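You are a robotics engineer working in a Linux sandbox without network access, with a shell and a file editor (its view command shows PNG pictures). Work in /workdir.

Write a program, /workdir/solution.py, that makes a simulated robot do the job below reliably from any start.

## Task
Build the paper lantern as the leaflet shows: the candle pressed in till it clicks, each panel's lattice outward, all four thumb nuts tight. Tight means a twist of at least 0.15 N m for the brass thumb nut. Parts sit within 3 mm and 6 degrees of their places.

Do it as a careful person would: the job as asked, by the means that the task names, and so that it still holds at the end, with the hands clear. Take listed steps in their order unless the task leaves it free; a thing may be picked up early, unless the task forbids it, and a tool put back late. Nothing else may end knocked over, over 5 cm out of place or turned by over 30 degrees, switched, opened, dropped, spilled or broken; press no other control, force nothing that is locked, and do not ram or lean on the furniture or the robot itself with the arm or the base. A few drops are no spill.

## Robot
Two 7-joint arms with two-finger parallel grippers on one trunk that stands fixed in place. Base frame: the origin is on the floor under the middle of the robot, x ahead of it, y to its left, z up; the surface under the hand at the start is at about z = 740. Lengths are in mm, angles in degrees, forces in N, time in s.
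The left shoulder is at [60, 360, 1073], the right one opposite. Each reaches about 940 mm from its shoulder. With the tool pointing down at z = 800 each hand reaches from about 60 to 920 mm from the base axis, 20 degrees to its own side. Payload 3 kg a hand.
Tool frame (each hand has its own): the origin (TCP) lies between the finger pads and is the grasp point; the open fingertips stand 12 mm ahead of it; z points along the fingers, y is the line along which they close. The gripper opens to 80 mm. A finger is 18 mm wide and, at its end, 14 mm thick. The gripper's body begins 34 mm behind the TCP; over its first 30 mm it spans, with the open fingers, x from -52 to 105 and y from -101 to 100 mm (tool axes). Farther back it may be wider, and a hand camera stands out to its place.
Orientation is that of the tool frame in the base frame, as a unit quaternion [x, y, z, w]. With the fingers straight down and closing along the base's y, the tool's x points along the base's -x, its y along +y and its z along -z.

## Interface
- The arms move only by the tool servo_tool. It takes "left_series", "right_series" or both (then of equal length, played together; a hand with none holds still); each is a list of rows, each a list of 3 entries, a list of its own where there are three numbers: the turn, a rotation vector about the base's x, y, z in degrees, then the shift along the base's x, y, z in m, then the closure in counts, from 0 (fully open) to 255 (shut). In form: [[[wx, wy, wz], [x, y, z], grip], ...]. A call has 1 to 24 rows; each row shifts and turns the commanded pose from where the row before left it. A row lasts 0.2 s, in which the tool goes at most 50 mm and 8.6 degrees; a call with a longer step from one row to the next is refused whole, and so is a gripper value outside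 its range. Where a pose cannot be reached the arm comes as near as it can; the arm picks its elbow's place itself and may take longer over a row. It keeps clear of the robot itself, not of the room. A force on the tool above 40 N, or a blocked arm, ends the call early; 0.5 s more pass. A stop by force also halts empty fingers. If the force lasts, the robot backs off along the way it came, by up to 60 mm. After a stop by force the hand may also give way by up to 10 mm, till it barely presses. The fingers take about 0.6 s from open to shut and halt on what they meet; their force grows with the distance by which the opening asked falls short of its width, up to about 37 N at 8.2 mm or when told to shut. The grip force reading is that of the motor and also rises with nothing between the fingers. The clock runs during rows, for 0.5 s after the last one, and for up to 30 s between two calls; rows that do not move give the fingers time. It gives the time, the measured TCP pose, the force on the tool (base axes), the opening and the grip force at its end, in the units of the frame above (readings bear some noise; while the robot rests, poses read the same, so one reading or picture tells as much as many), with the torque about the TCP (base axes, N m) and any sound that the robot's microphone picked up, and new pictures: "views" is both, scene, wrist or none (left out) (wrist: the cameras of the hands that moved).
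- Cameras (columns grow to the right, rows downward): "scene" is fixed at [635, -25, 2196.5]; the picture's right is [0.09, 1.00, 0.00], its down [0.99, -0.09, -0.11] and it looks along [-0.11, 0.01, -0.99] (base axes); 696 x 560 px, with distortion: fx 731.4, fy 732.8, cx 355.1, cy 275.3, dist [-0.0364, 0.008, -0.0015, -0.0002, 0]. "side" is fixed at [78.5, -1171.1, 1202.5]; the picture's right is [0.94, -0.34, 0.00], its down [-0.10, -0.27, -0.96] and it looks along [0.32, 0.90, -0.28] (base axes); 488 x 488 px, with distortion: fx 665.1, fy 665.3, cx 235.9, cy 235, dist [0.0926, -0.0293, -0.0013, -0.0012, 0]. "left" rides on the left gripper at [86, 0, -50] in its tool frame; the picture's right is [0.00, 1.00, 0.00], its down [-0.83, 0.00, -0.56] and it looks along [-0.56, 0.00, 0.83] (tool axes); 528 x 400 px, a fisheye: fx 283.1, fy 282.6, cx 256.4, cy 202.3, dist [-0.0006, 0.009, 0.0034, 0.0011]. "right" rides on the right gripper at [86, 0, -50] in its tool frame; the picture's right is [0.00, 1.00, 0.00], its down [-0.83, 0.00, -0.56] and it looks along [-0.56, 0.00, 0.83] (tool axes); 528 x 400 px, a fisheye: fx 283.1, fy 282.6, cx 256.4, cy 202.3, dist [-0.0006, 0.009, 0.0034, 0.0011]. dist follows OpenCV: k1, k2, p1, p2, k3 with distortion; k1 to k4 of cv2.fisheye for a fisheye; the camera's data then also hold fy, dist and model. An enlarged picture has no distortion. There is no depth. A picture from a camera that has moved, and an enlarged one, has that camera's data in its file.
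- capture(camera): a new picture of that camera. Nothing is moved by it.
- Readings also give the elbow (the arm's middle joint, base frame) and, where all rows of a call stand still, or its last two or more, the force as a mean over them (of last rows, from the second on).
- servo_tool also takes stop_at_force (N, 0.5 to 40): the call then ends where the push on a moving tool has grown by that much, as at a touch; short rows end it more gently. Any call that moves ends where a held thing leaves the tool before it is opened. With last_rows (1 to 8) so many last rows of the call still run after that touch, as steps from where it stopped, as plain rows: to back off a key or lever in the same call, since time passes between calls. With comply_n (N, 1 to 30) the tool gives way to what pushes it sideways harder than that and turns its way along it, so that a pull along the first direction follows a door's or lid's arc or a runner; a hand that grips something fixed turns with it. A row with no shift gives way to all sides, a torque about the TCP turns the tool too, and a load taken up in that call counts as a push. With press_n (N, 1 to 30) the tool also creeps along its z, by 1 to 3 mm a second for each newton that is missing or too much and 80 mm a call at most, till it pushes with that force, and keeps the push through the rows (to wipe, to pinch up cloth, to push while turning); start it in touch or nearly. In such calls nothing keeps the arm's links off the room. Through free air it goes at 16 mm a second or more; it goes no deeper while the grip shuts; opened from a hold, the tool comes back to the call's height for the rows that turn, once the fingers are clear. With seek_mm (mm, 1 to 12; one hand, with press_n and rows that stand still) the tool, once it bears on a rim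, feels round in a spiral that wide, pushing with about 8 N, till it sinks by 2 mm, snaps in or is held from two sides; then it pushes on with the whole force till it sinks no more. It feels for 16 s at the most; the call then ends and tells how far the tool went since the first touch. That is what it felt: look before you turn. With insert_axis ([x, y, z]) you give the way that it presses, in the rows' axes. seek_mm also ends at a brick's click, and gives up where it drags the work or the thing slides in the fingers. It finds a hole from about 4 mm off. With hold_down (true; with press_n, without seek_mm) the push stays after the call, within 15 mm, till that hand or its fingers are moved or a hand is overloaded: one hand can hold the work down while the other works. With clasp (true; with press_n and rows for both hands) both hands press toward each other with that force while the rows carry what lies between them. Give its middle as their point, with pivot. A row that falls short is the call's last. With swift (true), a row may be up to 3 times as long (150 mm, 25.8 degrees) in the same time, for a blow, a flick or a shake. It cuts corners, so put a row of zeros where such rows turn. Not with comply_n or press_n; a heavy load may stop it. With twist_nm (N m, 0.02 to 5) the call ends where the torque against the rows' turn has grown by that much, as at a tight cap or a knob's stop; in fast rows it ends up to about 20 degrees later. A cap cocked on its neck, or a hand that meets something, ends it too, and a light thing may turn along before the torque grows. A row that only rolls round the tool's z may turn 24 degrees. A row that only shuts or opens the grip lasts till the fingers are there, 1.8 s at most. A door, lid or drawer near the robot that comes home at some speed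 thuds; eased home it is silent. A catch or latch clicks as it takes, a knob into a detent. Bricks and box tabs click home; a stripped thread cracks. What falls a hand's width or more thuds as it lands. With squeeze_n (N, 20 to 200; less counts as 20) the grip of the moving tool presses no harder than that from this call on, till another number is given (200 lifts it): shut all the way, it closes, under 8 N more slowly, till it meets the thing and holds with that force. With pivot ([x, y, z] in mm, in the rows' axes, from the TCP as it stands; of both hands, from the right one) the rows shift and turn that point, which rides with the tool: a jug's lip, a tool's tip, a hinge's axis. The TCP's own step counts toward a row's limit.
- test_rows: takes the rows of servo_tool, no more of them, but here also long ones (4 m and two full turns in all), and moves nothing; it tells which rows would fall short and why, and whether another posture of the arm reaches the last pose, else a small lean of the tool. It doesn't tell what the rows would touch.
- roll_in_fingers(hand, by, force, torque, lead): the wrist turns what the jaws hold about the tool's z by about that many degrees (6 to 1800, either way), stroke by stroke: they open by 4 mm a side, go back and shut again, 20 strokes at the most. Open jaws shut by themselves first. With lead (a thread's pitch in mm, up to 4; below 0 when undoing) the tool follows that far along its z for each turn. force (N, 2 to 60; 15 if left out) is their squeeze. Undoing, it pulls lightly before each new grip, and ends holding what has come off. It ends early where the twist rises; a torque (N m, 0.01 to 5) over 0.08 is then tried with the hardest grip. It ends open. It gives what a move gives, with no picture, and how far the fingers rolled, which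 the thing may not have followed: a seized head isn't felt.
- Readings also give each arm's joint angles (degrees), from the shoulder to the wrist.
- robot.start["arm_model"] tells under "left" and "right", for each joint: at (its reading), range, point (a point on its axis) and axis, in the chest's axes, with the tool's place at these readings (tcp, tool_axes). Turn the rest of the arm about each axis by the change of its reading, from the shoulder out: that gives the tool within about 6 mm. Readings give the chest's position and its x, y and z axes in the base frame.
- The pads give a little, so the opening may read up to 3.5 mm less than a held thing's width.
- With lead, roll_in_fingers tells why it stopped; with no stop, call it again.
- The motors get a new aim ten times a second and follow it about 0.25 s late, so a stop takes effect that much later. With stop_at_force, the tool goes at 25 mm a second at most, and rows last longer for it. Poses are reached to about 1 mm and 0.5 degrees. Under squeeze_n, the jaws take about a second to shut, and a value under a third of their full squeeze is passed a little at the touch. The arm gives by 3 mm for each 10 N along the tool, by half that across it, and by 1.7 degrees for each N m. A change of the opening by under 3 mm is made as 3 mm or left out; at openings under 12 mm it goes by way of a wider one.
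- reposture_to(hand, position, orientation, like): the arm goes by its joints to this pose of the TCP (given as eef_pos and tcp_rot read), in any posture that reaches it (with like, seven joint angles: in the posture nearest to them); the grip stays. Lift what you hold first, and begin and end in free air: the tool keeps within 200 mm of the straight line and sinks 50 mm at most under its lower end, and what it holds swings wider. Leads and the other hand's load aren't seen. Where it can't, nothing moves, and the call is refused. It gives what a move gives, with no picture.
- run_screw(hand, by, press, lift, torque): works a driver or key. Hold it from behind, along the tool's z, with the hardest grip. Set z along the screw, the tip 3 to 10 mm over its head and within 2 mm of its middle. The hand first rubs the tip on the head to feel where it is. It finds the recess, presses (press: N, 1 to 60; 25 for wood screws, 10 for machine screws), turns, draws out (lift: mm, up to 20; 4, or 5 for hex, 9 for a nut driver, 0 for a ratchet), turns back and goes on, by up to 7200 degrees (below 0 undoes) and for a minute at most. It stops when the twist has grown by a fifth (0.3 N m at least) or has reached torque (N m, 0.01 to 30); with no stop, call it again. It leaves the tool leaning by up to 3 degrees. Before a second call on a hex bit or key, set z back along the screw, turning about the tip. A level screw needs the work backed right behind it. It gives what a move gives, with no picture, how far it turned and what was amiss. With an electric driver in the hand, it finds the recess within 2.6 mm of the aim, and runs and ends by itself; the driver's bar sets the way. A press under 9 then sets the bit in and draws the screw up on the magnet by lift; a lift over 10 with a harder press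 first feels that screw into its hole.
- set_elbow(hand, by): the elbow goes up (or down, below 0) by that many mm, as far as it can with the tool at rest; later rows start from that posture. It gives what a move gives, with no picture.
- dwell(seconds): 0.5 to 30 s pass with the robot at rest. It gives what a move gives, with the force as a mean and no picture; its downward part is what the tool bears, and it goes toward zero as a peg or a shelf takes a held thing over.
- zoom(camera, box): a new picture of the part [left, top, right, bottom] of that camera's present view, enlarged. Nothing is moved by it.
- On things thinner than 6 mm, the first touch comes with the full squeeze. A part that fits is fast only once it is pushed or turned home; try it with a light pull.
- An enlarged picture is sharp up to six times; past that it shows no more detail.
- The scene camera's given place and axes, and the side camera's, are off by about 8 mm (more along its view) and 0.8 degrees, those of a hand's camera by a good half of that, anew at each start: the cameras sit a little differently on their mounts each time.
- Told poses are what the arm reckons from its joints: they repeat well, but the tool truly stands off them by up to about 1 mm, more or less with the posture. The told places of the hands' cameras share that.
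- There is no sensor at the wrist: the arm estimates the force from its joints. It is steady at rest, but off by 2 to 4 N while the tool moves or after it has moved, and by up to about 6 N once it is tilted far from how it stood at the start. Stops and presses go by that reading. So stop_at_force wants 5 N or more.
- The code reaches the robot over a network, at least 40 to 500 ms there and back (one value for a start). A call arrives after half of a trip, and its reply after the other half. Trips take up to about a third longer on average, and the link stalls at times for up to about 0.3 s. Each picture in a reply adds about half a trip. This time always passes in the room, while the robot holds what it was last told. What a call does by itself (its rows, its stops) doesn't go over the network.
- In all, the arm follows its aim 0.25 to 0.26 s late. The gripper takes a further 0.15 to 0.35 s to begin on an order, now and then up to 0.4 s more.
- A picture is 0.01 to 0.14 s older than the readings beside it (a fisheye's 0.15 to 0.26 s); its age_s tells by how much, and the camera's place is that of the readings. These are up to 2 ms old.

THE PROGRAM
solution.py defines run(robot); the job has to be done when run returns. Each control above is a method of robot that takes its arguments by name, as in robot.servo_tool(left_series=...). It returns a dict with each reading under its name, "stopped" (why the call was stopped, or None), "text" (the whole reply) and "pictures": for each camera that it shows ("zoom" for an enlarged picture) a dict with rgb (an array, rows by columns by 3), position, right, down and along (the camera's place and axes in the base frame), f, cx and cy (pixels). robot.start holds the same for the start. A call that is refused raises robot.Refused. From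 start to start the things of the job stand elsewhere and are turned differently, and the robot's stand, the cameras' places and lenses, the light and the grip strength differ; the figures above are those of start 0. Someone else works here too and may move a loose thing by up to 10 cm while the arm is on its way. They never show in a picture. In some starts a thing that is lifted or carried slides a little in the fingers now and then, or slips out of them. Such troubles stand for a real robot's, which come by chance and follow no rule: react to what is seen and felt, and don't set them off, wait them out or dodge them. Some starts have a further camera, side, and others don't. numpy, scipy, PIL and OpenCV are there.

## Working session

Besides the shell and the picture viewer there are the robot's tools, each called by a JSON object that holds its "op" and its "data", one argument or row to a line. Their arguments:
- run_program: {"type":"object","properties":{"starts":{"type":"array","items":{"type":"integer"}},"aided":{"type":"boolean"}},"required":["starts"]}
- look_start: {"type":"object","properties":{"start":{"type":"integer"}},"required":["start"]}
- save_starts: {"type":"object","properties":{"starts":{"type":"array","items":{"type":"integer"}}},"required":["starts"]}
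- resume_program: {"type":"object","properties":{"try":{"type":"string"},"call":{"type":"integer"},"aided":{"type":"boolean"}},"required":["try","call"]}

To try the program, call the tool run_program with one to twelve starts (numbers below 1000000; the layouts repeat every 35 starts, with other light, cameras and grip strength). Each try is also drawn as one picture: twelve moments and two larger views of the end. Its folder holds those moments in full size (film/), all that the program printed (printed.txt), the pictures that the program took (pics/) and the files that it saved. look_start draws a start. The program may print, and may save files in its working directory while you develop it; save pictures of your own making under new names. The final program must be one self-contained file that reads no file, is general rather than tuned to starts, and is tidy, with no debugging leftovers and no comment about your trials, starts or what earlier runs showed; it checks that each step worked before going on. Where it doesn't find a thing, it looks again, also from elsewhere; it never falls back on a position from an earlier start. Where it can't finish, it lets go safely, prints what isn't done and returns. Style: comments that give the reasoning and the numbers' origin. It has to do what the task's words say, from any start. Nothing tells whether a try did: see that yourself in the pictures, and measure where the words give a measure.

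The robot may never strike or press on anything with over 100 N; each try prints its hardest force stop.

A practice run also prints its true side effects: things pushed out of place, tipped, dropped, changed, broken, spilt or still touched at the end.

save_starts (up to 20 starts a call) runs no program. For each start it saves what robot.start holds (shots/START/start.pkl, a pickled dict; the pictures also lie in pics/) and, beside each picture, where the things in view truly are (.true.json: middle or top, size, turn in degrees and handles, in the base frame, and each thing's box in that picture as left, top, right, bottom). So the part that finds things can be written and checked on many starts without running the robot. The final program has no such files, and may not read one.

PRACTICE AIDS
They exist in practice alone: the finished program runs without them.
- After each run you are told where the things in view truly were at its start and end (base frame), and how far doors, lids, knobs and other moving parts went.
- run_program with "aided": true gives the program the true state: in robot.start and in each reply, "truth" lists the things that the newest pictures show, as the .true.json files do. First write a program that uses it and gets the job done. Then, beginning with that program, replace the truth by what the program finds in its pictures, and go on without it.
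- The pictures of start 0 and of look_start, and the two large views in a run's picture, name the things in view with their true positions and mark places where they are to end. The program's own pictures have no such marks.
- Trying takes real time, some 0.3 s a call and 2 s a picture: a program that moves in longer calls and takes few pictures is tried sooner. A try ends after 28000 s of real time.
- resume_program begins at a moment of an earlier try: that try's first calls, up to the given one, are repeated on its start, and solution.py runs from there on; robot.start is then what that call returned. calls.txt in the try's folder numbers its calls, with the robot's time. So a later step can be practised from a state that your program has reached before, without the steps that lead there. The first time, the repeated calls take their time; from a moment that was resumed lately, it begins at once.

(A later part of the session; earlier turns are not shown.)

{"op": "run_program", "data": {
  "starts": [110,111,112,113,114,115,116,117,118,119,120,121]
}}

```text
start 110: the program ran to its end; ended at 2157 s after 820 calls; force stops 0; side effects: none; picture: runs/062_start110/film.png
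truly, at the start (base frame, mm): lantern base middle [723.0, -10.0, 760.0], turned -176.0 degrees; lantern post middle [728.0, -172.0, 835.0], turned 11.0 degrees; paper panel middle [646.0, 167.0, 812.0], turned -88.0 degrees; lantern post middle [740.0, -231.0, 835.0], turned -79.0 degrees; paper panel middle [690.0, 169.0, 812.0], turned -88.0 degrees; lantern post middle [799.0, -219.0, 835.0], turned 101.0 degrees; paper panel middle [726.0, 170.0, 812.0], turned -88.0 degrees; lantern post middle [787.0, -160.0, 835.0], turned -169.0 degrees; paper panel middle [770.0, 172.0, 812.0], turned -88.0 degrees; lantern top frame middle [830.0, 364.0, 747.0], turned 85.0 degrees; candle middle [582.0, -377.0, 758.0], turned 77.0 degrees; brass thumb nut middle [838.0, 24.0, 748.0], turned 150.0 degrees; brass thumb nut middle [804.0, -365.0, 748.0], turned -28.0 degrees; brass thumb nut middle [891.0, -297.0, 748.0], turned -92.0 degrees; brass thumb nut middle [584.0, -216.0, 748.0], turned 148.0 degrees; post stand middle [764.0, -195.0, 754.0], turned -79.0 degrees
truly, at the end (base frame, mm): lantern base middle [484.0, -55.0, 760.0], turned -135.0 degrees; lantern post middle [485.0, -139.0, 837.0], turned 41.0 degrees; paper panel middle [442.0, -97.0, 834.0], turned -44.0 degrees; lantern post middle [399.0, -55.0, 837.0], turned -49.0 degrees; paper panel middle [526.0, -12.0, 834.0], turned 136.0 degrees; lantern post middle [569.0, -54.0, 837.0], turned 131.0 degrees; paper panel middle [527.0, -97.0, 834.0], turned 46.0 degrees; lantern post middle [484.0, 30.0, 837.0], turned -139.0 degrees; paper panel middle [441.0, -12.0, 834.0], turned -134.0 degrees; lantern top frame middle [484.0, -55.0, 907.0], turned 45.0 degrees; candle middle [484.0, -55.0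, 800.0], turned 150.0 degrees; brass thumb nut middle [485.0, -139.0, 922.0], turned 37.0 degrees; brass thumb nut middle [484.0, 30.0, 922.0], turned -4.0 degrees; brass thumb nut middle [569.0, -54.0, 922.0], turned -79.0 degrees; brass thumb nut middle [399.0, -55.0, 922.0], turned 163.0 degrees
Setback: the nut has slipped from the fingers
The lantern is built.
real 2765s cpu 182s sim 2157s calls 820

start 111: the program ran to its end; ended at 1968 s after 842 calls; force stops 0; side effects: none; picture: runs/062_start111/film.png
truly, at the start (base frame, mm): lantern base middle [441.0, -12.0, 760.0], turned 9.0 degrees; lantern post middle [718.0, -28.0, 835.0], turned -7.0 degrees; paper panel middle [618.0, 194.0, 812.0], turned -86.0 degrees; lantern post middle [711.0, -87.0, 835.0], turned -97.0 degrees; paper panel middle [662.0, 197.0, 812.0], turned -86.0 degrees; lantern post middle [771.0, -94.0, 835.0], turned 83.0 degrees; paper panel middle [697.0, 199.0, 812.0], turned -86.0 degrees; lantern post middle [778.0, -34.0, 835.0], turned 173.0 degrees; paper panel middle [742.0, 202.0, 812.0], turned -86.0 degrees; lantern top frame middle [681.0, 456.0, 747.0], turned -142.0 degrees; candle middle [723.0, -322.0, 758.0], turned 91.0 degrees; brass thumb nut middle [674.0, -297.0, 748.0], turned 89.0 degrees; brass thumb nut middle [725.0, -205.0, 748.0], turned -104.0 degrees; brass thumb nut middle [563.0, -332.0, 748.0], turned 74.0 degrees; brass thumb nut middle [662.0, -217.0, 748.0], turned 62.0 degrees; panel stand middle [680.0, 198.0, 753.0], turned -86.0 degrees
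truly, at the end (base frame, mm): lantern base middle [439.0, -1.0, 760.0], turned 52.0 degrees; lantern post middle [355.0, -12.0, 837.0], turned -42.0 degrees; paper panel middle [403.0, -49.0, 834.0], turned -37.0 degrees; lantern post middle [428.0, 83.0, 837.0], turned -131.0 degrees; paper panel middle [487.0, -38.0, 834.0], turned 53.0 degrees; lantern post middle [450.0, -85.0, 837.0], turned 48.0 degrees; paper panel middle [476.0, 46.0, 834.0], turned 143.0 degrees; lantern post middle [524.0, 9.0, 837.0], turned 138.0 degrees; paper panel middle [392.0, 35.0, 834.0], turned -127.0 degrees; lantern top frame middle [439.0, -2.0, 907.0], turned 143.0 degrees; candle middle [439.0, -1.0, 800.0], turned 157.0 degrees; brass thumb nut middle [355.0, -12.0, 922.0], turned 118.0 degrees; brass thumb nut middle [524.0, 9.0, 922.0], turned -94.0 degrees; brass thumb nut middle [428.0, 83.0, 922.0], turned 112.0 degrees; brass thumb nut middle [450.0, -85.0, 922.0], turned 106.0 degrees
Setback: the panel doesn't go into its place
Setback: the panel doesn't go into its place
The lantern is built.
real 2666s cpu 137s sim 1968s calls 842

start 112: the program ran to its end; ended at 1524 s after 617 calls; force stops 0; side effects: none; picture: runs/062_start112/film.png
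truly, at the start (base frame, mm): lantern base middle [556.0, 25.0, 760.0], turned 178.0 degrees; lantern post middle [749.0, -110.0, 835.0], turned 25.0 degrees; paper panel middle [583.0, 290.0, 812.0], turned -115.0 degrees; lantern post middle [774.0, -164.0, 835.0], turned -65.0 degrees; paper panel middle [623.0, 271.0, 812.0], turned -115.0 degrees; lantern post middle [828.0, -139.0, 835.0], turned 115.0 degrees; paper panel middle [656.0, 256.0, 812.0], turned -115.0 degrees; lantern post middle [803.0, -85.0, 835.0], turned -155.0 degrees; paper panel middle [696.0, 237.0, 812.0], turned -115.0 degrees; lantern top frame middle [607.0, 487.0, 747.0], turned -6.0 degrees; candle middle [435.0, -145.0, 758.0], turned -175.0 degrees; brass thumb nut middle [557.0, -295.0, 748.0], turned 19.0 degrees; brass thumb nut middle [649.0, -284.0, 748.0], turned -71.0 degrees; brass thumb nut middle [592.0, -118.0, 748.0], turned 68.0 degrees; brass thumb nut middle [836.0, -341.0, 748.0], turned 68.0 degrees; panel stand middle [639.0, 263.0, 753.0], turned -115.0 degrees
truly, at the end (base frame, mm): lantern base middle [506.0, 45.0, 760.0], turned 144.0 degrees; lantern post middle [521.0, -39.0, 837.0], turned 50.0 degrees; paper panel middle [472.0, -4.0, 834.0], turned -35.0 degrees; lantern post middle [423.0, 31.0, 837.0], turned -39.0 degrees; paper panel middle [541.0, 93.0, 834.0], turned 145.0 degrees; lantern post middle [492.0, 128.0, 837.0], turned -129.0 degrees; paper panel middle [555.0, 10.0, 834.0], turned 55.0 degrees; lantern post middle [590.0, 58.0, 837.0], turned 140.0 degrees; paper panel middle [458.0, 79.0, 834.0], turned -125.0 degrees; lantern top frame middle [506.0, 45.0, 907.0], turned -35.0 degrees; candle middle [506.0, 45.0, 800.0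], turned 159.0 degrees; brass thumb nut middle [492.0, 128.0, 922.0], turned 78.0 degrees; brass thumb nut middle [423.0, 31.0, 922.0], turned -13.0 degrees; brass thumb nut middle [521.0, -39.0, 922.0], turned 6.0 degrees; brass thumb nut middle [590.0, 58.0, 922.0], turned 129.0 degrees
The lantern is built.
real 2067s cpu 97s sim 1524s calls 617

start 113: the program ran to its end; ended at 1668 s after 657 calls; force stops 0; side effects: none; picture: runs/062_start113/film.png
truly, at the start (base frame, mm): lantern base middle [752.0, 145.0, 760.0], turned -164.0 degrees; lantern post middle [675.0, 9.0, 835.0], turned -8.0 degrees; paper panel middle [630.0, 355.0, 812.0], turned -99.0 degrees; lantern post middle [666.0, -50.0, 835.0], turned -98.0 degrees; paper panel middle [674.0, 348.0, 812.0], turned -99.0 degrees; lantern post middle [726.0, -59.0, 835.0], turned 82.0 degrees; paper panel middle [709.0, 343.0, 812.0], turned -99.0 degrees; lantern post middle [734.0, 1.0, 835.0], turned 172.0 degrees; paper panel middle [753.0, 336.0, 812.0], turned -99.0 degrees; lantern top frame middle [702.0, 559.0, 747.0], turned -85.0 degrees; candle middle [583.0, 2.0, 758.0], turned -18.0 degrees; brass thumb nut middle [747.0, -308.0, 748.0], turned -178.0 degrees; brass thumb nut middle [609.0, -255.0, 748.0], turned 33.0 degrees; brass thumb nut middle [802.0, -76.0, 748.0], turned -132.0 degrees; brass thumb nut middle [829.0, -144.0, 748.0], turned 159.0 degrees; post stand middle [700.0, -25.0, 754.0], turned -98.0 degrees
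truly, at the end (base frame, mm): lantern base middle [440.0, 148.0, 760.0], turned 150.0 degrees; lantern post middle [358.0, 126.0, 837.0], turned -34.0 degrees; paper panel middle [409.0, 96.0, 834.0], turned -29.0 degrees; lantern post middle [417.0, 230.0, 837.0], turned -124.0 degrees; paper panel middle [470.0, 200.0, 834.0], turned 151.0 degrees; lantern post middle [461.0, 66.0, 837.0], turned 56.0 degrees; paper panel middle [492.0, 118.0, 834.0], turned 60.0 degrees; lantern post middle [522.0, 170.0, 837.0], turned 146.0 degrees; paper panel middle [388.0, 177.0, 834.0], turned -119.0 degrees; lantern top frame middle [439.0, 148.0, 907.0], turned -120.0 degrees; candle middle [440.0, 148.0, 800.0], turned -13.0 degrees; brass thumb nut middle [358.0, 126.0, 922.0], turned -92.0 degrees; brass thumb nut middle [417.0, 230.0, 922.0], turned 98.0 degrees; brass thumb nut middle [461.0, 66.0, 923.0], turned -178.0 degrees; brass thumb nut middle [522.0, 170.0, 923.0], turned -143.0 degrees
The lantern is built.
real 2294s cpu 136s sim 1668s calls 657

start 114: the program ran to its end; ended at 1626 s after 675 calls; force stops 0; side effects: none; picture: runs/062_start114/film.png
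truly, at the start (base frame, mm): lantern base middle [636.0, 111.0, 760.0], turned -86.0 degrees; lantern post middle [673.0, -68.0, 835.0], turned -22.0 degrees; paper panel middle [554.0, 282.0, 812.0], turned -78.0 degrees; lantern post middle [651.0, -124.0, 835.0], turned -112.0 degrees; paper panel middle [597.0, 291.0, 812.0], turned -78.0 degrees; lantern post middle [706.0, -146.0, 835.0], turned 68.0 degrees; paper panel middle [632.0, 298.0, 812.0], turned -78.0 degrees; lantern post middle [729.0, -91.0, 835.0], turned 158.0 degrees; paper panel middle [675.0, 307.0, 812.0], turned -78.0 degrees; lantern top frame middle [522.0, 534.0, 747.0], turned 13.0 degrees; candle middle [530.0, -149.0, 758.0], turned 158.0 degrees; brass thumb nut middle [802.0, -212.0, 748.0], turned 109.0 degrees; brass thumb nut middle [571.0, -270.0, 748.0], turned 101.0 degrees; brass thumb nut middle [882.0, -150.0, 748.0], turned 68.0 degrees; brass thumb nut middle [774.0, 98.0, 748.0], turned 152.0 degrees; post stand middle [690.0, -107.0, 754.0], turned -112.0 degrees
truly, at the end (base frame, mm): lantern base middle [475.0, 43.0, 760.0], turned -128.0 degrees; lantern post middle [391.0, 32.0, 837.0], turned -41.0 degrees; paper panel middle [427.0, 79.0, 834.0], turned -127.0 degrees; lantern post middle [464.0, 127.0, 837.0], turned -131.0 degrees; paper panel middle [522.0, 6.0, 835.0], turned 52.0 degrees; lantern post middle [485.0, -41.0, 838.0], turned 49.0 degrees; paper panel middle [511.0, 90.0, 834.0], turned 143.0 degrees; lantern post middle [559.0, 54.0, 838.0], turned 138.0 degrees; paper panel middle [438.0, -4.0, 835.0], turned -37.0 degrees; lantern top frame middle [475.0, 44.0, 907.0], turned -37.0 degrees; candle middle [475.0, 43.0, 800.0],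 turned 59.0 degrees; brass thumb nut middle [390.0, 32.0, 923.0], turned 169.0 degrees; brass thumb nut middle [463.0, 128.0, 923.0], turned 163.0 degrees; brass thumb nut middle [559.0, 54.0, 923.0], turned 126.0 degrees; brass thumb nut middle [485.0, -41.0, 923.0], turned 88.0 degrees
The lantern is built.
real 2188s cpu 130s sim 1626s calls 675

start 115: the program ran to its end; ended at 1630 s after 634 calls; force stops 0; side effects: none; picture: runs/062_start115/film.png
truly, at the start (base frame, mm): lantern base middle [728.0, 43.0, 760.0], turned 178.0 degrees; lantern post middle [660.0, -103.0, 835.0], turned 10.0 degrees; paper panel middle [548.0, 252.0, 812.0], turned -107.0 degrees; lantern post middle [670.0, -163.0, 835.0], turned -80.0 degrees; paper panel middle [591.0, 239.0, 812.0], turned -107.0 degrees; lantern post middle [729.0, -152.0, 835.0], turned 100.0 degrees; paper panel middle [625.0, 228.0, 812.0], turned -107.0 degrees; lantern post middle [719.0, -93.0, 835.0], turned -170.0 degrees; paper panel middle [667.0, 215.0, 812.0], turned -107.0 degrees; lantern top frame middle [589.0, 455.0, 747.0], turned -22.0 degrees; candle middle [568.0, 74.0, 758.0], turned 0.0 degrees; brass thumb nut middle [681.0, -391.0, 748.0], turned 91.0 degrees; brass thumb nut middle [764.0, -264.0, 748.0], turned -169.0 degrees; brass thumb nut middle [617.0, -294.0, 748.0], turned -143.0 degrees; brass thumb nut middle [501.0, -202.0, 748.0], turned -19.0 degrees; post stand middle [694.0, -128.0, 754.0], turned -80.0 degrees
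truly, at the end (base frame, mm): lantern base middle [475.0, 10.0, 760.0], turned 139.0 degrees; lantern post middle [390.0, 3.0, 837.0], turned -45.0 degrees; paper panel middle [430.0, 49.0, 834.0], turned -130.0 degrees; lantern post middle [481.0, -75.0, 837.0], turned 46.0 degrees; paper panel middle [514.0, 55.0, 834.0], turned 140.0 degrees; lantern post middle [468.0, 95.0, 837.0], turned -134.0 degrees; paper panel middle [520.0, -30.0, 834.0], turned 50.0 degrees; lantern post middle [559.0, 16.0, 837.0], turned 135.0 degrees; paper panel middle [435.0, -36.0, 834.0], turned -40.0 degrees; lantern top frame middle [475.0, 10.0, 907.0], turned -40.0 degrees; candle middle [475.0, 10.0, 800.0], turned -112.0 degrees; brass thumb nut middle [468.0, 95.0, 922.0], turned 145.0 degrees; brass thumb nut middle [559.0, 16.0, 922.0], turned -111.0 degrees; brass thumb nut middle [390.0, 3.0, 922.0], turned -94.0 degrees; brass thumb nut middle [481.0, -75.0, 922.0], turned -83.0 degrees
Setback: the candle has been moved
The lantern is built.
real 2272s cpu 131s sim 1630s calls 634

start 116: the program ran to its end; ended at 1790 s after 738 calls; force stops 0; side effects: none; picture: runs/062_start116/film.png
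truly, at the start (base frame, mm): lantern base middle [438.0, -72.0, 760.0], turned 158.0 degrees; lantern post middle [734.0, -108.0, 835.0], turned -19.0 degrees; paper panel middle [625.0, 177.0, 812.0], turned -125.0 degrees; lantern post middle [714.0, -165.0, 835.0], turned -109.0 degrees; paper panel middle [662.0, 152.0, 812.0], turned -125.0 degrees; lantern post middle [771.0, -184.0, 835.0], turned 71.0 degrees; paper panel middle [691.0, 132.0, 812.0], turned -125.0 degrees; lantern post middle [791.0, -127.0, 835.0], turned 161.0 degrees; paper panel middle [727.0, 106.0, 812.0], turned -125.0 degrees; lantern top frame middle [452.0, 293.0, 747.0], turned -6.0 degrees; candle middle [520.0, -373.0, 758.0], turned 168.0 degrees; brass thumb nut middle [602.0, -294.0, 748.0], turned 172.0 degrees; brass thumb nut middle [612.0, -169.0, 748.0], turned 141.0 degrees; brass thumb nut middle [589.0, -370.0, 748.0], turned 152.0 degrees; brass thumb nut middle [822.0, -296.0, 748.0], turned 120.0 degrees; panel stand middle [676.0, 142.0, 753.0], turned -125.0 degrees
truly, at the end (base frame, mm): lantern base middle [440.0, -71.0, 760.0], turned 131.0 degrees; lantern post middle [435.0, -155.0, 837.0], turned 37.0 degrees; paper panel middle [401.0, -26.0, 834.0], turned -138.0 degrees; lantern post middle [356.0, -65.0, 837.0], turned -53.0 degrees; paper panel middle [395.0, -110.0, 834.0], turned -48.0 degrees; lantern post middle [525.0, -77.0, 837.0], turned 127.0 degrees; paper panel middle [480.0, -116.0, 835.0], turned 42.0 degrees; lantern post middle [446.0, 14.0, 837.0], turned -143.0 degrees; paper panel middle [485.0, -31.0, 834.0], turned 132.0 degrees; lantern top frame middle [440.0, -70.0, 907.0], turned -49.0 degrees; candle middle [440.0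, -71.0, 800.0], turned -53.0 degrees; brass thumb nut middle [446.0, 14.0, 922.0], turned -131.0 degrees; brass thumb nut middle [435.0, -155.0, 922.0], turned 80.0 degrees; brass thumb nut middle [356.0, -65.0, 922.0], turned -160.0 degrees; brass thumb nut middle [525.0, -77.0, 922.0], turned 161.0 degrees
Setback: the panel doesn't stay where it is seen
The lantern is built.
real 2501s cpu 166s sim 1790s calls 738

start 117: the program ran to its end; ended at 770 s after 408 calls; force stops 0; side effects: none; picture: runs/062_start117/film.png
truly, at the start (base frame, mm): lantern base middle [672.0, -76.0, 760.0], turned -93.0 degrees; lantern post middle [724.0, -249.0, 835.0], turned -3.0 degrees; paper panel middle [554.0, 132.0, 812.0], turned -109.0 degrees; lantern post middle [722.0, -309.0, 835.0], turned -93.0 degrees; paper panel middle [596.0, 117.0, 812.0], turned -109.0 degrees; lantern post middle [782.0, -311.0, 835.0], turned 87.0 degrees; paper panel middle [629.0, 106.0, 812.0], turned -109.0 degrees; lantern post middle [784.0, -252.0, 835.0], turned 177.0 degrees; paper panel middle [671.0, 91.0, 812.0], turned -109.0 degrees; lantern top frame middle [550.0, 327.0, 747.0], turned 36.0 degrees; candle middle [714.0, -381.0, 758.0], turned 174.0 degrees; brass thumb nut middle [638.0, -382.0, 748.0], turned -136.0 degrees; brass thumb nut middle [682.0, -444.0, 748.0], turned 80.0 degrees; brass thumb nut middle [594.0, -221.0, 748.0], turned -92.0 degrees; brass thumb nut middle [544.0, -268.0, 748.0], turned 6.0 degrees; panel stand middle [612.0, 111.0, 753.0], turned -109.0 degrees
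truly, at the end (base frame, mm): lantern base middle [451.0, -99.0, 760.0], turned -50.0 degrees; lantern post middle [443.0, -184.0, 837.0], turned 40.0 degrees; paper panel middle [472.0, -688.0, 794.0], turned 161.0 degrees; lantern post middle [362.0, -96.0, 838.0], turned -50.0 degrees; paper panel middle [596.0, 117.0, 812.0], turned -109.0 degrees; lantern post middle [535.0, -107.0, 837.0], turned 130.0 degrees; paper panel middle [629.0, 106.0, 812.0], turned -109.0 degrees; lantern post middle [457.0, -15.0, 837.0], turned -140.0 degrees; paper panel middle [671.0, 91.0, 812.0], turned -109.0 degrees; lantern top frame middle [550.0, 327.0, 747.0], turned 36.0 degrees; candle middle [451.0, -99.0, 800.0], turned -49.0 degrees; brass thumb nut middle [638.0, -382.0, 748.0], turned -136.0 degrees; brass thumb nut middle [682.0, -444.0, 748.0], turned 80.0 degrees; brass thumb nut middle [594.0, -221.0, 748.0], turned -92.0 degrees; brass thumb nut middle [544.0, -268.0, 748.0], turned 6.0 degrees
Setback: the post did not lie in the fingers as it should
Giving up: the panel goes neither into its place nor back
Not done, left to fit: 4 of 4 panels, 1 of 1 top frame, 4 of 4 thumb nuts
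real 872s cpu 70s sim 770s calls 408

start 118: the program ran to its end; ended at 1602 s after 673 calls; force stops 0; side effects: none; picture: runs/062_start118/film.png
truly, at the start (base frame, mm): lantern base middle [570.0, -122.0, 760.0], turned -5.0 degrees; lantern post middle [687.0, -270.0, 835.0], turned 3.0 degrees; paper panel middle [561.0, 64.0, 812.0], turned -81.0 degrees; lantern post middle [690.0, -330.0, 835.0], turned -87.0 degrees; paper panel middle [605.0, 72.0, 812.0], turned -81.0 degrees; lantern post middle [750.0, -327.0, 835.0], turned 93.0 degrees; paper panel middle [640.0, 77.0, 812.0], turned -81.0 degrees; lantern post middle [747.0, -267.0, 835.0], turned -177.0 degrees; paper panel middle [684.0, 84.0, 812.0], turned -81.0 degrees; lantern top frame middle [615.0, 252.0, 747.0], turned 90.0 degrees; candle middle [769.0, -407.0, 758.0], turned 99.0 degrees; brass thumb nut middle [697.0, -198.0, 748.0], turned 13.0 degrees; brass thumb nut middle [839.0, -219.0, 748.0], turned 75.0 degrees; brass thumb nut middle [596.0, -264.0, 748.0], turned 123.0 degrees; brass thumb nut middle [612.0, -553.0, 748.0], turned -5.0 degrees; panel stand middle [623.0, 74.0, 753.0], turned -81.0 degrees
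truly, at the end (base frame, mm): lantern base middle [444.0, -150.0, 760.0], turned 36.0 degrees; lantern post middle [431.0, -233.0, 837.0], turned 33.0 degrees; paper panel middle [396.0, -185.0, 835.0], turned -53.0 degrees; lantern post middle [360.0, -137.0, 837.0], turned -58.0 degrees; paper panel middle [492.0, -114.0, 835.0], turned 127.0 degrees; lantern post middle [527.0, -162.0, 837.0], turned 122.0 degrees; paper panel middle [479.0, -198.0, 835.0], turned 37.0 degrees; lantern post middle [457.0, -66.0, 837.0], turned -148.0 degrees; paper panel middle [408.0, -102.0, 834.0], turned -143.0 degrees; lantern top frame middle [444.0, -149.0, 907.0], turned 37.0 degrees; candle middle [444.0, -150.0, 800.0], turned 141.0 degrees; brass thumb nut middle [456.0, -66.0, 922.0], turned 23.0 degrees; brass thumb nut middle [527.0, -162.0, 923.0], turned 76.0 degrees; brass thumb nut middle [360.0, -137.0, 922.0], turned 142.0 degrees; brass thumb nut middle [431.0, -233.0, 923.0], turned 6.0 degrees
Setback: the base is no longer where it was measured
The lantern is built.
real 2240s cpu 142s sim 1602s calls 673

start 119: the program ran to its end; ended at 1876 s after 779 calls; force stops 0; side effects: none; picture: runs/062_start119/film.png
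truly, at the start (base frame, mm): lantern base middle [741.0, 58.0, 760.0], turned 0.0 degrees; lantern post middle [720.0, -110.0, 835.0], turned 0.0 degrees; paper panel middle [712.0, 220.0, 812.0], turned -86.0 degrees; lantern post middle [720.0, -170.0, 835.0], turned -90.0 degrees; paper panel middle [756.0, 223.0, 812.0], turned -86.0 degrees; lantern post middle [780.0, -170.0, 835.0], turned 90.0 degrees; paper panel middle [792.0, 225.0, 812.0], turned -86.0 degrees; lantern post middle [780.0, -110.0, 835.0], turned 180.0 degrees; paper panel middle [836.0, 229.0, 812.0], turned -86.0 degrees; lantern top frame middle [785.0, 412.0, 747.0], turned 115.0 degrees; candle middle [651.0, -112.0, 758.0], turned 109.0 degrees; brass thumb nut middle [634.0, -391.0, 748.0], turned 33.0 degrees; brass thumb nut middle [821.0, -254.0, 748.0], turned -126.0 degrees; brass thumb nut middle [623.0, -42.0, 748.0], turned -173.0 degrees; brass thumb nut middle [863.0, -98.0, 748.0], turned 20.0 degrees
truly, at the end (base frame, mm): lantern base middle [505.0, 99.0, 760.0], turned -31.0 degrees; lantern post middle [526.0, 16.0, 837.0], turned 55.0 degrees; paper panel middle [475.0, 47.0, 834.0], turned -31.0 degrees; lantern post middle [423.0, 78.0, 837.0], turned -35.0 degrees; paper panel middle [557.0, 68.0, 834.0], turned 60.0 degrees; lantern post middle [587.0, 119.0, 837.0], turned 145.0 degrees; paper panel middle [536.0, 150.0, 834.0], turned 149.0 degrees; lantern post middle [484.0, 181.0, 837.0], turned -125.0 degrees; paper panel middle [454.0, 130.0, 834.0], turned -120.0 degrees; lantern top frame middle [505.0, 100.0, 907.0], turned 59.0 degrees; candle middle [505.0, 99.0, 800.0], turned -51.0 degrees; brass thumb nut middle [484.0, 182.0, 922.0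], turned 91.0 degrees; brass thumb nut middle [526.0, 17.0, 923.0], turned -171.0 degrees; brass thumb nut middle [423.0, 78.0, 922.0], turned 142.0 degrees; brass thumb nut middle [587.0, 119.0, 923.0], turned -11.0 degrees
Setback: the nut has slipped from the fingers
Setback: the nut has slipped from the fingers
The lantern is built.
real 2390s cpu 158s sim 1876s calls 779

start 120: the program ran to its end; ended at 1662 s after 639 calls; force stops 0; side effects: none; picture: runs/062_start120/film.png
truly, at the start (base frame, mm): lantern base middle [630.0, -56.0, 760.0], turned -94.0 degrees; lantern post middle [673.0, -208.0, 835.0], turned 23.0 degrees; paper panel middle [528.0, 132.0, 812.0], turned -79.0 degrees; lantern post middle [697.0, -263.0, 835.0], turned -67.0 degrees; paper panel middle [572.0, 140.0, 812.0], turned -79.0 degrees; lantern post middle [752.0, -239.0, 835.0], turned 113.0 degrees; paper panel middle [607.0, 147.0, 812.0], turned -79.0 degrees; lantern post middle [728.0, -184.0, 835.0], turned -157.0 degrees; paper panel middle [650.0, 155.0, 812.0], turned -79.0 degrees; lantern top frame middle [531.0, 372.0, 747.0], turned 45.0 degrees; candle middle [507.0, -396.0, 758.0], turned -2.0 degrees; brass thumb nut middle [756.0, -362.0, 748.0], turned 130.0 degrees; brass thumb nut middle [863.0, -410.0, 748.0], turned 8.0 degrees; brass thumb nut middle [588.0, -187.0, 748.0], turned 122.0 degrees; brass thumb nut middle [539.0, -313.0, 748.0], turned -91.0 degrees; panel stand middle [589.0, 143.0, 753.0], turned -79.0 degrees
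truly, at the end (base frame, mm): lantern base middle [430.0, -90.0, 760.0], turned -52.0 degrees; lantern post middle [420.0, -174.0, 837.0], turned 34.0 degrees; paper panel middle [383.0, -127.0, 834.0], turned -51.0 degrees; lantern post middle [346.0, -80.0, 837.0], turned -56.0 degrees; paper panel middle [477.0, -52.0, 834.0], turned 129.0 degrees; lantern post middle [514.0, -99.0, 837.0], turned 124.0 degrees; paper panel middle [468.0, -137.0, 834.0], turned 39.0 degrees; lantern post middle [440.0, -5.0, 837.0], turned -146.0 degrees; paper panel middle [393.0, -42.0, 834.0], turned -141.0 degrees; lantern top frame middle [430.0, -90.0, 907.0], turned 39.0 degrees; candle middle [430.0, -90.0, 800.0], turned 151.0 degrees; brass thumb nut middle [440.0, -5.0, 922.0], turned 139.0 degrees; brass thumb nut middle [420.0, -173.0, 922.0], turned 9.0 degrees; brass thumb nut middle [514.0, -99.0, 922.0], turned 126.0 degrees; brass thumb nut middle [346.0, -80.0, 922.0], turned -75.0 degrees
The lantern is built.
real 2294s cpu 115s sim 1662s calls 639

start 121: the program ran to its end; ended at 1775 s after 756 calls; force stops 2, the hardest at 40 N; side effects: none; picture: runs/062_start121/film.png
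truly, at the start (base frame, mm): lantern base middle [811.0, 35.0, 760.0], turned 99.0 degrees; lantern post middle [754.0, -114.0, 835.0], turned 6.0 degrees; paper panel middle [606.0, 230.0, 812.0], turned -68.0 degrees; lantern post middle [761.0, -174.0, 835.0], turned -84.0 degrees; paper panel middle [647.0, 246.0, 812.0], turned -68.0 degrees; lantern post middle [820.0, -167.0, 835.0], turned 96.0 degrees; paper panel middle [680.0, 259.0, 812.0], turned -68.0 degrees; lantern post middle [814.0, -108.0, 835.0], turned -174.0 degrees; paper panel middle [722.0, 276.0, 812.0], turned -68.0 degrees; lantern top frame middle [688.0, 484.0, 747.0], turned 91.0 degrees; candle middle [689.0, 48.0, 758.0], turned 90.0 degrees; brass thumb nut middle [486.0, -177.0, 748.0], turned -87.0 degrees; brass thumb nut middle [606.0, -96.0, 748.0], turned 43.0 degrees; brass thumb nut middle [629.0, 59.0, 748.0], turned 83.0 degrees; brass thumb nut middle [921.0, -165.0, 748.0], turned -131.0 degrees; panel stand middle [664.0, 253.0, 753.0], turned -68.0 degrees
truly, at the end (base frame, mm): lantern base middle [479.0, 38.0, 760.0], turned 140.0 degrees; lantern post middle [487.0, -46.0, 837.0], turned 46.0 degrees; paper panel middle [441.0, -8.0, 834.0], turned -39.0 degrees; lantern post middle [395.0, 31.0, 837.0], turned -43.0 degrees; paper panel middle [525.0, 0.0, 834.0], turned 51.0 degrees; lantern post middle [563.0, 46.0, 837.0], turned 137.0 degrees; paper panel middle [517.0, 84.0, 834.0], turned 141.0 degrees; lantern post middle [471.0, 122.0, 837.0], turned -132.0 degrees; paper panel middle [433.0, 77.0, 834.0], turned -129.0 degrees; lantern top frame middle [479.0, 38.0, 907.0], turned 50.0 degrees; candle middle [479.0, 38.0, 800.0], turned 162.0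 degrees; brass thumb nut middle [471.0, 122.0, 922.0], turned -65.0 degrees; brass thumb nut middle [395.0, 31.0, 922.0], turned 81.0 degrees; brass thumb nut middle [563.0, 46.0, 923.0], turned 107.0 degrees; brass thumb nut middle [487.0, -46.0, 923.0], turned 127.0 degrees
Setback: the fingers met something on their way to the base
The lantern is built.
real 2410s cpu 132s sim 1775s calls 756
```

```bash
cd /workdir && cat lg.sh && ./lg.sh 062_start117 . 190 | tail -90
```

```text
#!/bin/bash
# lg.sh RUN [regex] : compact log
grep -E "${2:-!!|> fit_|plan|identify|> look_for|tip_up|move_aside|stand_|STOP|gauge_load|sink_to|line_up}" runs/$1/log.txt | sed 's/  */ /g' | cut -c1-${3:-170}
 337 647 fit 2 panel:0.98 | panel(11.2 0.1 0.9|0.0 -3.6 0.0) 
 337 647 gauge_load right panel(431.2 57.9 939.1|-109.0 -3.8 0.3) => 0.98
 339 651 fit 1 panel:0.89 panel stand:1.00 panel:1.00 panel:0.99 | panel stand(0.0 -0.2 -0.7|0.0 0.0 0.0) 
 339 651 line_up right panel(555.3 128.0 773.2|-109.0 -0.3 0.2) seat(555.3 130.2 748.0|-109.0 0.0 0.0) => True True
 345 659 steer 6 miss [ 0.06 -0.04 -0.63] lag [ 0.49 1.07 -0.84] q7 -19.6 -27 stretch 534
 346 661 touch stopped in row 6 ( F [0.0, -2.5, -0.8] T [0.18, 0.01, -0.14] o 3.6
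 346 661 sink_to right (548.7 110.4 878.8|-109.0 20.1 180.0) 6 => 16.75
 347 663 lower => False
 347 663 > lower right panel(555.3 130.4 772.9|-109.0 -0.4 0.1) seat(555.3 130.2 748.0|-109.0 0.0 0.0) 0 0 True
 350 667 fit 2 panel:0.91 | panel(0.6 -0.3 -0.1|0.0 -0.2 -0.2) 
 350 667 fit 2 panel:0.95 | panel(0.0 -0.3 -1.9|-0.0 -0.6 -0.2) 
 350 667 fit 2 panel:0.96 | panel(-0.6 -0.3 4.5|-0.0 0.2 -0.2) 
 350 667 fit 2 panel:0.95 | panel(-1.2 -0.3 11.0|-0.0 1.1 -0.2) 
 350 667 fit 2 panel:0.89 | panel(-5.5 -0.4 16.6|-0.0 2.3 -0.2) 
 350 667 gauge_load right panel(674.1 190.1 936.1|-109.0 0.3 -0.2) => 0.96
 352 672 fit 1 panel:0.95 panel stand:1.00 panel:1.00 panel:0.95 | panel stand(-0.1 0.1 -0.8|0.0 0.0 0.0) 
 352 672 line_up right panel(554.7 130.2 773.2|-108.9 0.3 -0.2) seat(555.5 130.3 748.0|-109.0 0.0 0.0) => True True
 355 677 steer 3 miss [ 0.08 -0.05 -0.5 ] lag [ 0.22 0.26 -1.01] q7 -20.4 -27 stretch 532
 356 679 touch stopped in row 6 ( F [-0.7, -2.4, 0.4] T [0.14, -0.27, -0.08] o 3.6
 356 679 sink_to right (548.7 110.5 881.3|-108.9 19.8 -179.9) 6 => 14.37
 357 680 lower => False
 357 680 > lower right panel(555.5 130.5 773.2|-109.1 0.4 -0.3) seat(555.5 130.3 748.0|-109.0 0.0 0.0) 1 0 True
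 360 684 fit 2 panel:0.80 | panel(0.4 -0.1 -0.0|0.1 -0.1 -0.0) 
 360 684 fit 2 panel:0.92 | panel(5.9 -0.0 -2.7|0.0 -3.4 -0.0) 
 360 684 fit 2 panel:0.93 | panel(5.3 0.0 3.7|0.0 -2.5 -0.0) 
 360 684 fit 2 panel:0.92 | panel(4.5 0.1 9.8|0.0 -1.4 -0.0) 
 360 684 fit 2 panel:0.82 | panel(1.0 0.2 7.9|-0.1 -1.6 -0.1) 
 360 684 gauge_load right panel(673.3 182.7 934.8|-108.8 -3.6 0.5) => 0.92
 362 690 fit 1 panel:0.92 panel stand:1.00 panel:1.00 panel:1.00 | panel stand(0.2 -0.1 -0.7|-0.0 0.0 0.0) 
 362 690 line_up right panel(555.7 129.0 773.0|-108.8 -0.3 0.5) seat(555.3 130.2 748.0|-109.0 0.0 0.0) => True True
 367 697 steer 5 miss [ 0.24 -0.01 0.35] lag [ 0.49 -0.23 -0.43] q7 -21.4 -27 stretch 521
 368 699 touch stopped in row 7 ( F [0.1, -2.4, -0.5] T [0.19, 0.0, 0.0] o 3.6
 368 699 sink_to right (547.5 107.2 882.9|-109.0 23.2 -179.9) 6 => 15.44
 369 700 lower => False
 369 700 > lower right panel(554.8 128.9 773.0|-108.8 -0.2 0.5) seat(555.3 130.2 748.0|-109.0 0.0 0.0) -1 0 True
 372 703 fit 2 panel:0.96 | panel(0.6 0.6 -0.1|-0.0 -0.2 0.4) 
 372 703 fit 2 panel:0.97 | panel(1.2 0.6 0.4|-0.1 -1.1 0.4) 
 372 703 fit 2 panel:0.97 | panel(-0.0 0.6 6.2|-0.0 0.4 0.4) 
 372 703 fit 2 panel:0.93 | panel(-1.6 0.6 8.9|-0.0 -0.6 0.3) 
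 372 703 fit 2 panel:0.74 | panel(-0.6 0.9 3.1|-0.2 -0.9 0.3) 
 372 703 gauge_load right panel(434.6 128.4 937.0|-108.9 0.0 0.4) => 0.96
 374 708 fit 1 panel:0.93 panel stand:1.00 panel:1.00 panel:0.95 | panel stand(-0.3 -0.0 -0.6|0.0 0.0 0.0) 
 374 708 line_up right panel(554.6 129.7 772.4|-108.8 0.3 -0.3) seat(555.3 130.4 748.0|-108.9 0.0 0.0) => True True
 379 714 steer 5 miss [ 0.11 -0.33 -0.59] lag [-0.27 0.4 0.02] q7 -22.7 -27 stretch 523
 380 716 touch stopped in row 4 ( F [0.3, -1.6, -0.8] T [0.19, -0.02, -0.03] o 3.6
 380 716 sink_to right (548.5 109.3 882.9|-109.1 23.4 179.7) 6 => 22.06
 381 718 lower => False
 381 718 > lower right panel(555.1 130.7 772.8|-108.9 0.3 -0.4) seat(555.3 130.4 748.0|-108.9 0.0 0.0) 0 1 True
 384 720 fit 2 panel:0.95 | panel(-1.0 -0.8 0.3|0.1 0.3 -0.4) 
 384 720 fit 2 panel:0.96 | panel(0.2 -0.8 1.5|0.1 -1.2 -0.4) 
 384 720 fit 2 panel:0.95 | panel(-0.7 -0.8 7.6|0.1 -0.0 -0.4) 
 384 720 fit 2 panel:0.95 | panel(-2.8 -0.8 10.9|0.0 0.6 -0.4) 
 384 720 fit 2 panel:0.74 | panel(-2.4 -0.7 2.4|-0.2 -0.4 -0.4) 
 384 720 gauge_load right panel(434.4 130.6 938.4|-108.7 0.4 -0.3) => 0.95
 386 725 fit 1 panel:0.93 panel stand:1.00 panel:1.00 panel:0.97 | panel stand(0.2 0.0 -0.6|-0.0 0.0 0.0) 
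 386 725 line_up right panel(555.5 128.6 773.6|-109.2 0.0 0.1) seat(555.3 130.3 748.0|-109.0 0.0 0.0) => True True
 388 728 steer 2 miss [-0.13 -0.31 -0.38] lag [-0.35 0.73 -0.59] q7 -20.2 -27 stretch 523
 389 730 touch stopped in row 6 ( F [-0.3, -1.6, 0.5] T [0.18, -0.12, -0.02] o 3.6
 389 730 sink_to right (548.8 107.7 882.7|-109.0 23.1 -179.9) 6 => 15.28
 390 732 lower => False
 390 732 > lower right panel(556.5 130.6 773.0|-109.2 0.0 -0.0) seat(555.3 130.3 748.0|-109.0 0.0 0.0) 0 -1 True
 393 734 fit 2 panel:0.96 | panel(0.4 -0.4 -0.1|-0.0 -0.2 -0.2) 
 393 734 gauge_load right panel(434.6 129.2 938.1|-108.8 -0.2 0.3) => 0.96
 395 738 fit 1 panel:0.93 panel stand:1.00 panel:1.00 panel:0.95 | panel stand(-0.2 0.0 -0.7|0.0 0.0 0.0) 
 395 738 line_up right panel(554.5 129.2 773.4|-108.8 -0.2 0.3) seat(555.4 130.4 748.0|-109.0 0.0 0.0) => True True
 398 743 steer 3 miss [-0.19 -0.03 0. ] lag [-0.15 -0.1 -0.65] q7 -19.3 -27 stretch 521
 399 745 touch stopped in row 6 ( F [0.0, -1.8, 0.9] T [0.08, -0.07, 0.06] o 3.6
 399 745 sink_to right (546.9 108.5 882.7|-108.9 23.3 -179.6) 6 => 15.27
 400 746 lower => False
 405 764 STOP stopped in row 3 (right hand): the held thing left the tool; the commanded pose is now the measured one heard thud
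 405 764 sink_to right (502.4 -591.0 875.3|-108.7 23.1 -179.3) 6 => 80.38
 408 770 end base(450.7 -99.9 740.0|40.3 0.0 0.0)
 408 770 end post stand(752.9 -280.8 740.0|-2.7 0.0 0.0)
 408 770 end post(365.9 -93.0 770.0|-49.6 -0.1 0.1)
 408 770 end post(535.4 -107.1 770.0|130.0 0.0 -0.0)
 408 770 end post(457.6 -15.2 770.0|-139.6 0.2 0.1)
 408 770 end post(443.6 -184.9 770.0|39.9 0.0 -0.1)
 408 770 end panel stand(612.1 110.9 740.0|-109.0 0.0 0.0)
 408 770 end panel(510.0 -570.2 816.2|-108.9 -0.2 0.3)
 408 770 end panel(593.4 117.4 748.0|-109.2 0.0 -1.8)
 408 770 end panel(631.3 104.3 748.0|-109.2 0.0 2.0)
 408 770 end panel(668.9 91.4 748.0|-109.0 0.0 0.0)
 408 770 end frame(549.9 324.5 740.0|35.9 0.0 0.0)
 408 770 end candle(450.7 -99.9 772.5|115.3 0.0 0.0)
 408 770 end nut(637.9 -383.3 740.0|7.2 0.0 0.0)
 408 770 end nut(682.4 -445.3 740.0|-6.9 0.0 0.0)
 408 770 end nut(543.7 -270.1 740.0|3.7 0.0 0.0)
 408 770 end nut(594.2 -223.1 740.0|6.2 0.0 0.0)
 408 770 mount (-0.8 -0.2 -7.6|0.1 -0.1 -0.1)
 408 770 mount (5.0 -4.4 3.2|0.1 -0.5 0.4)
```

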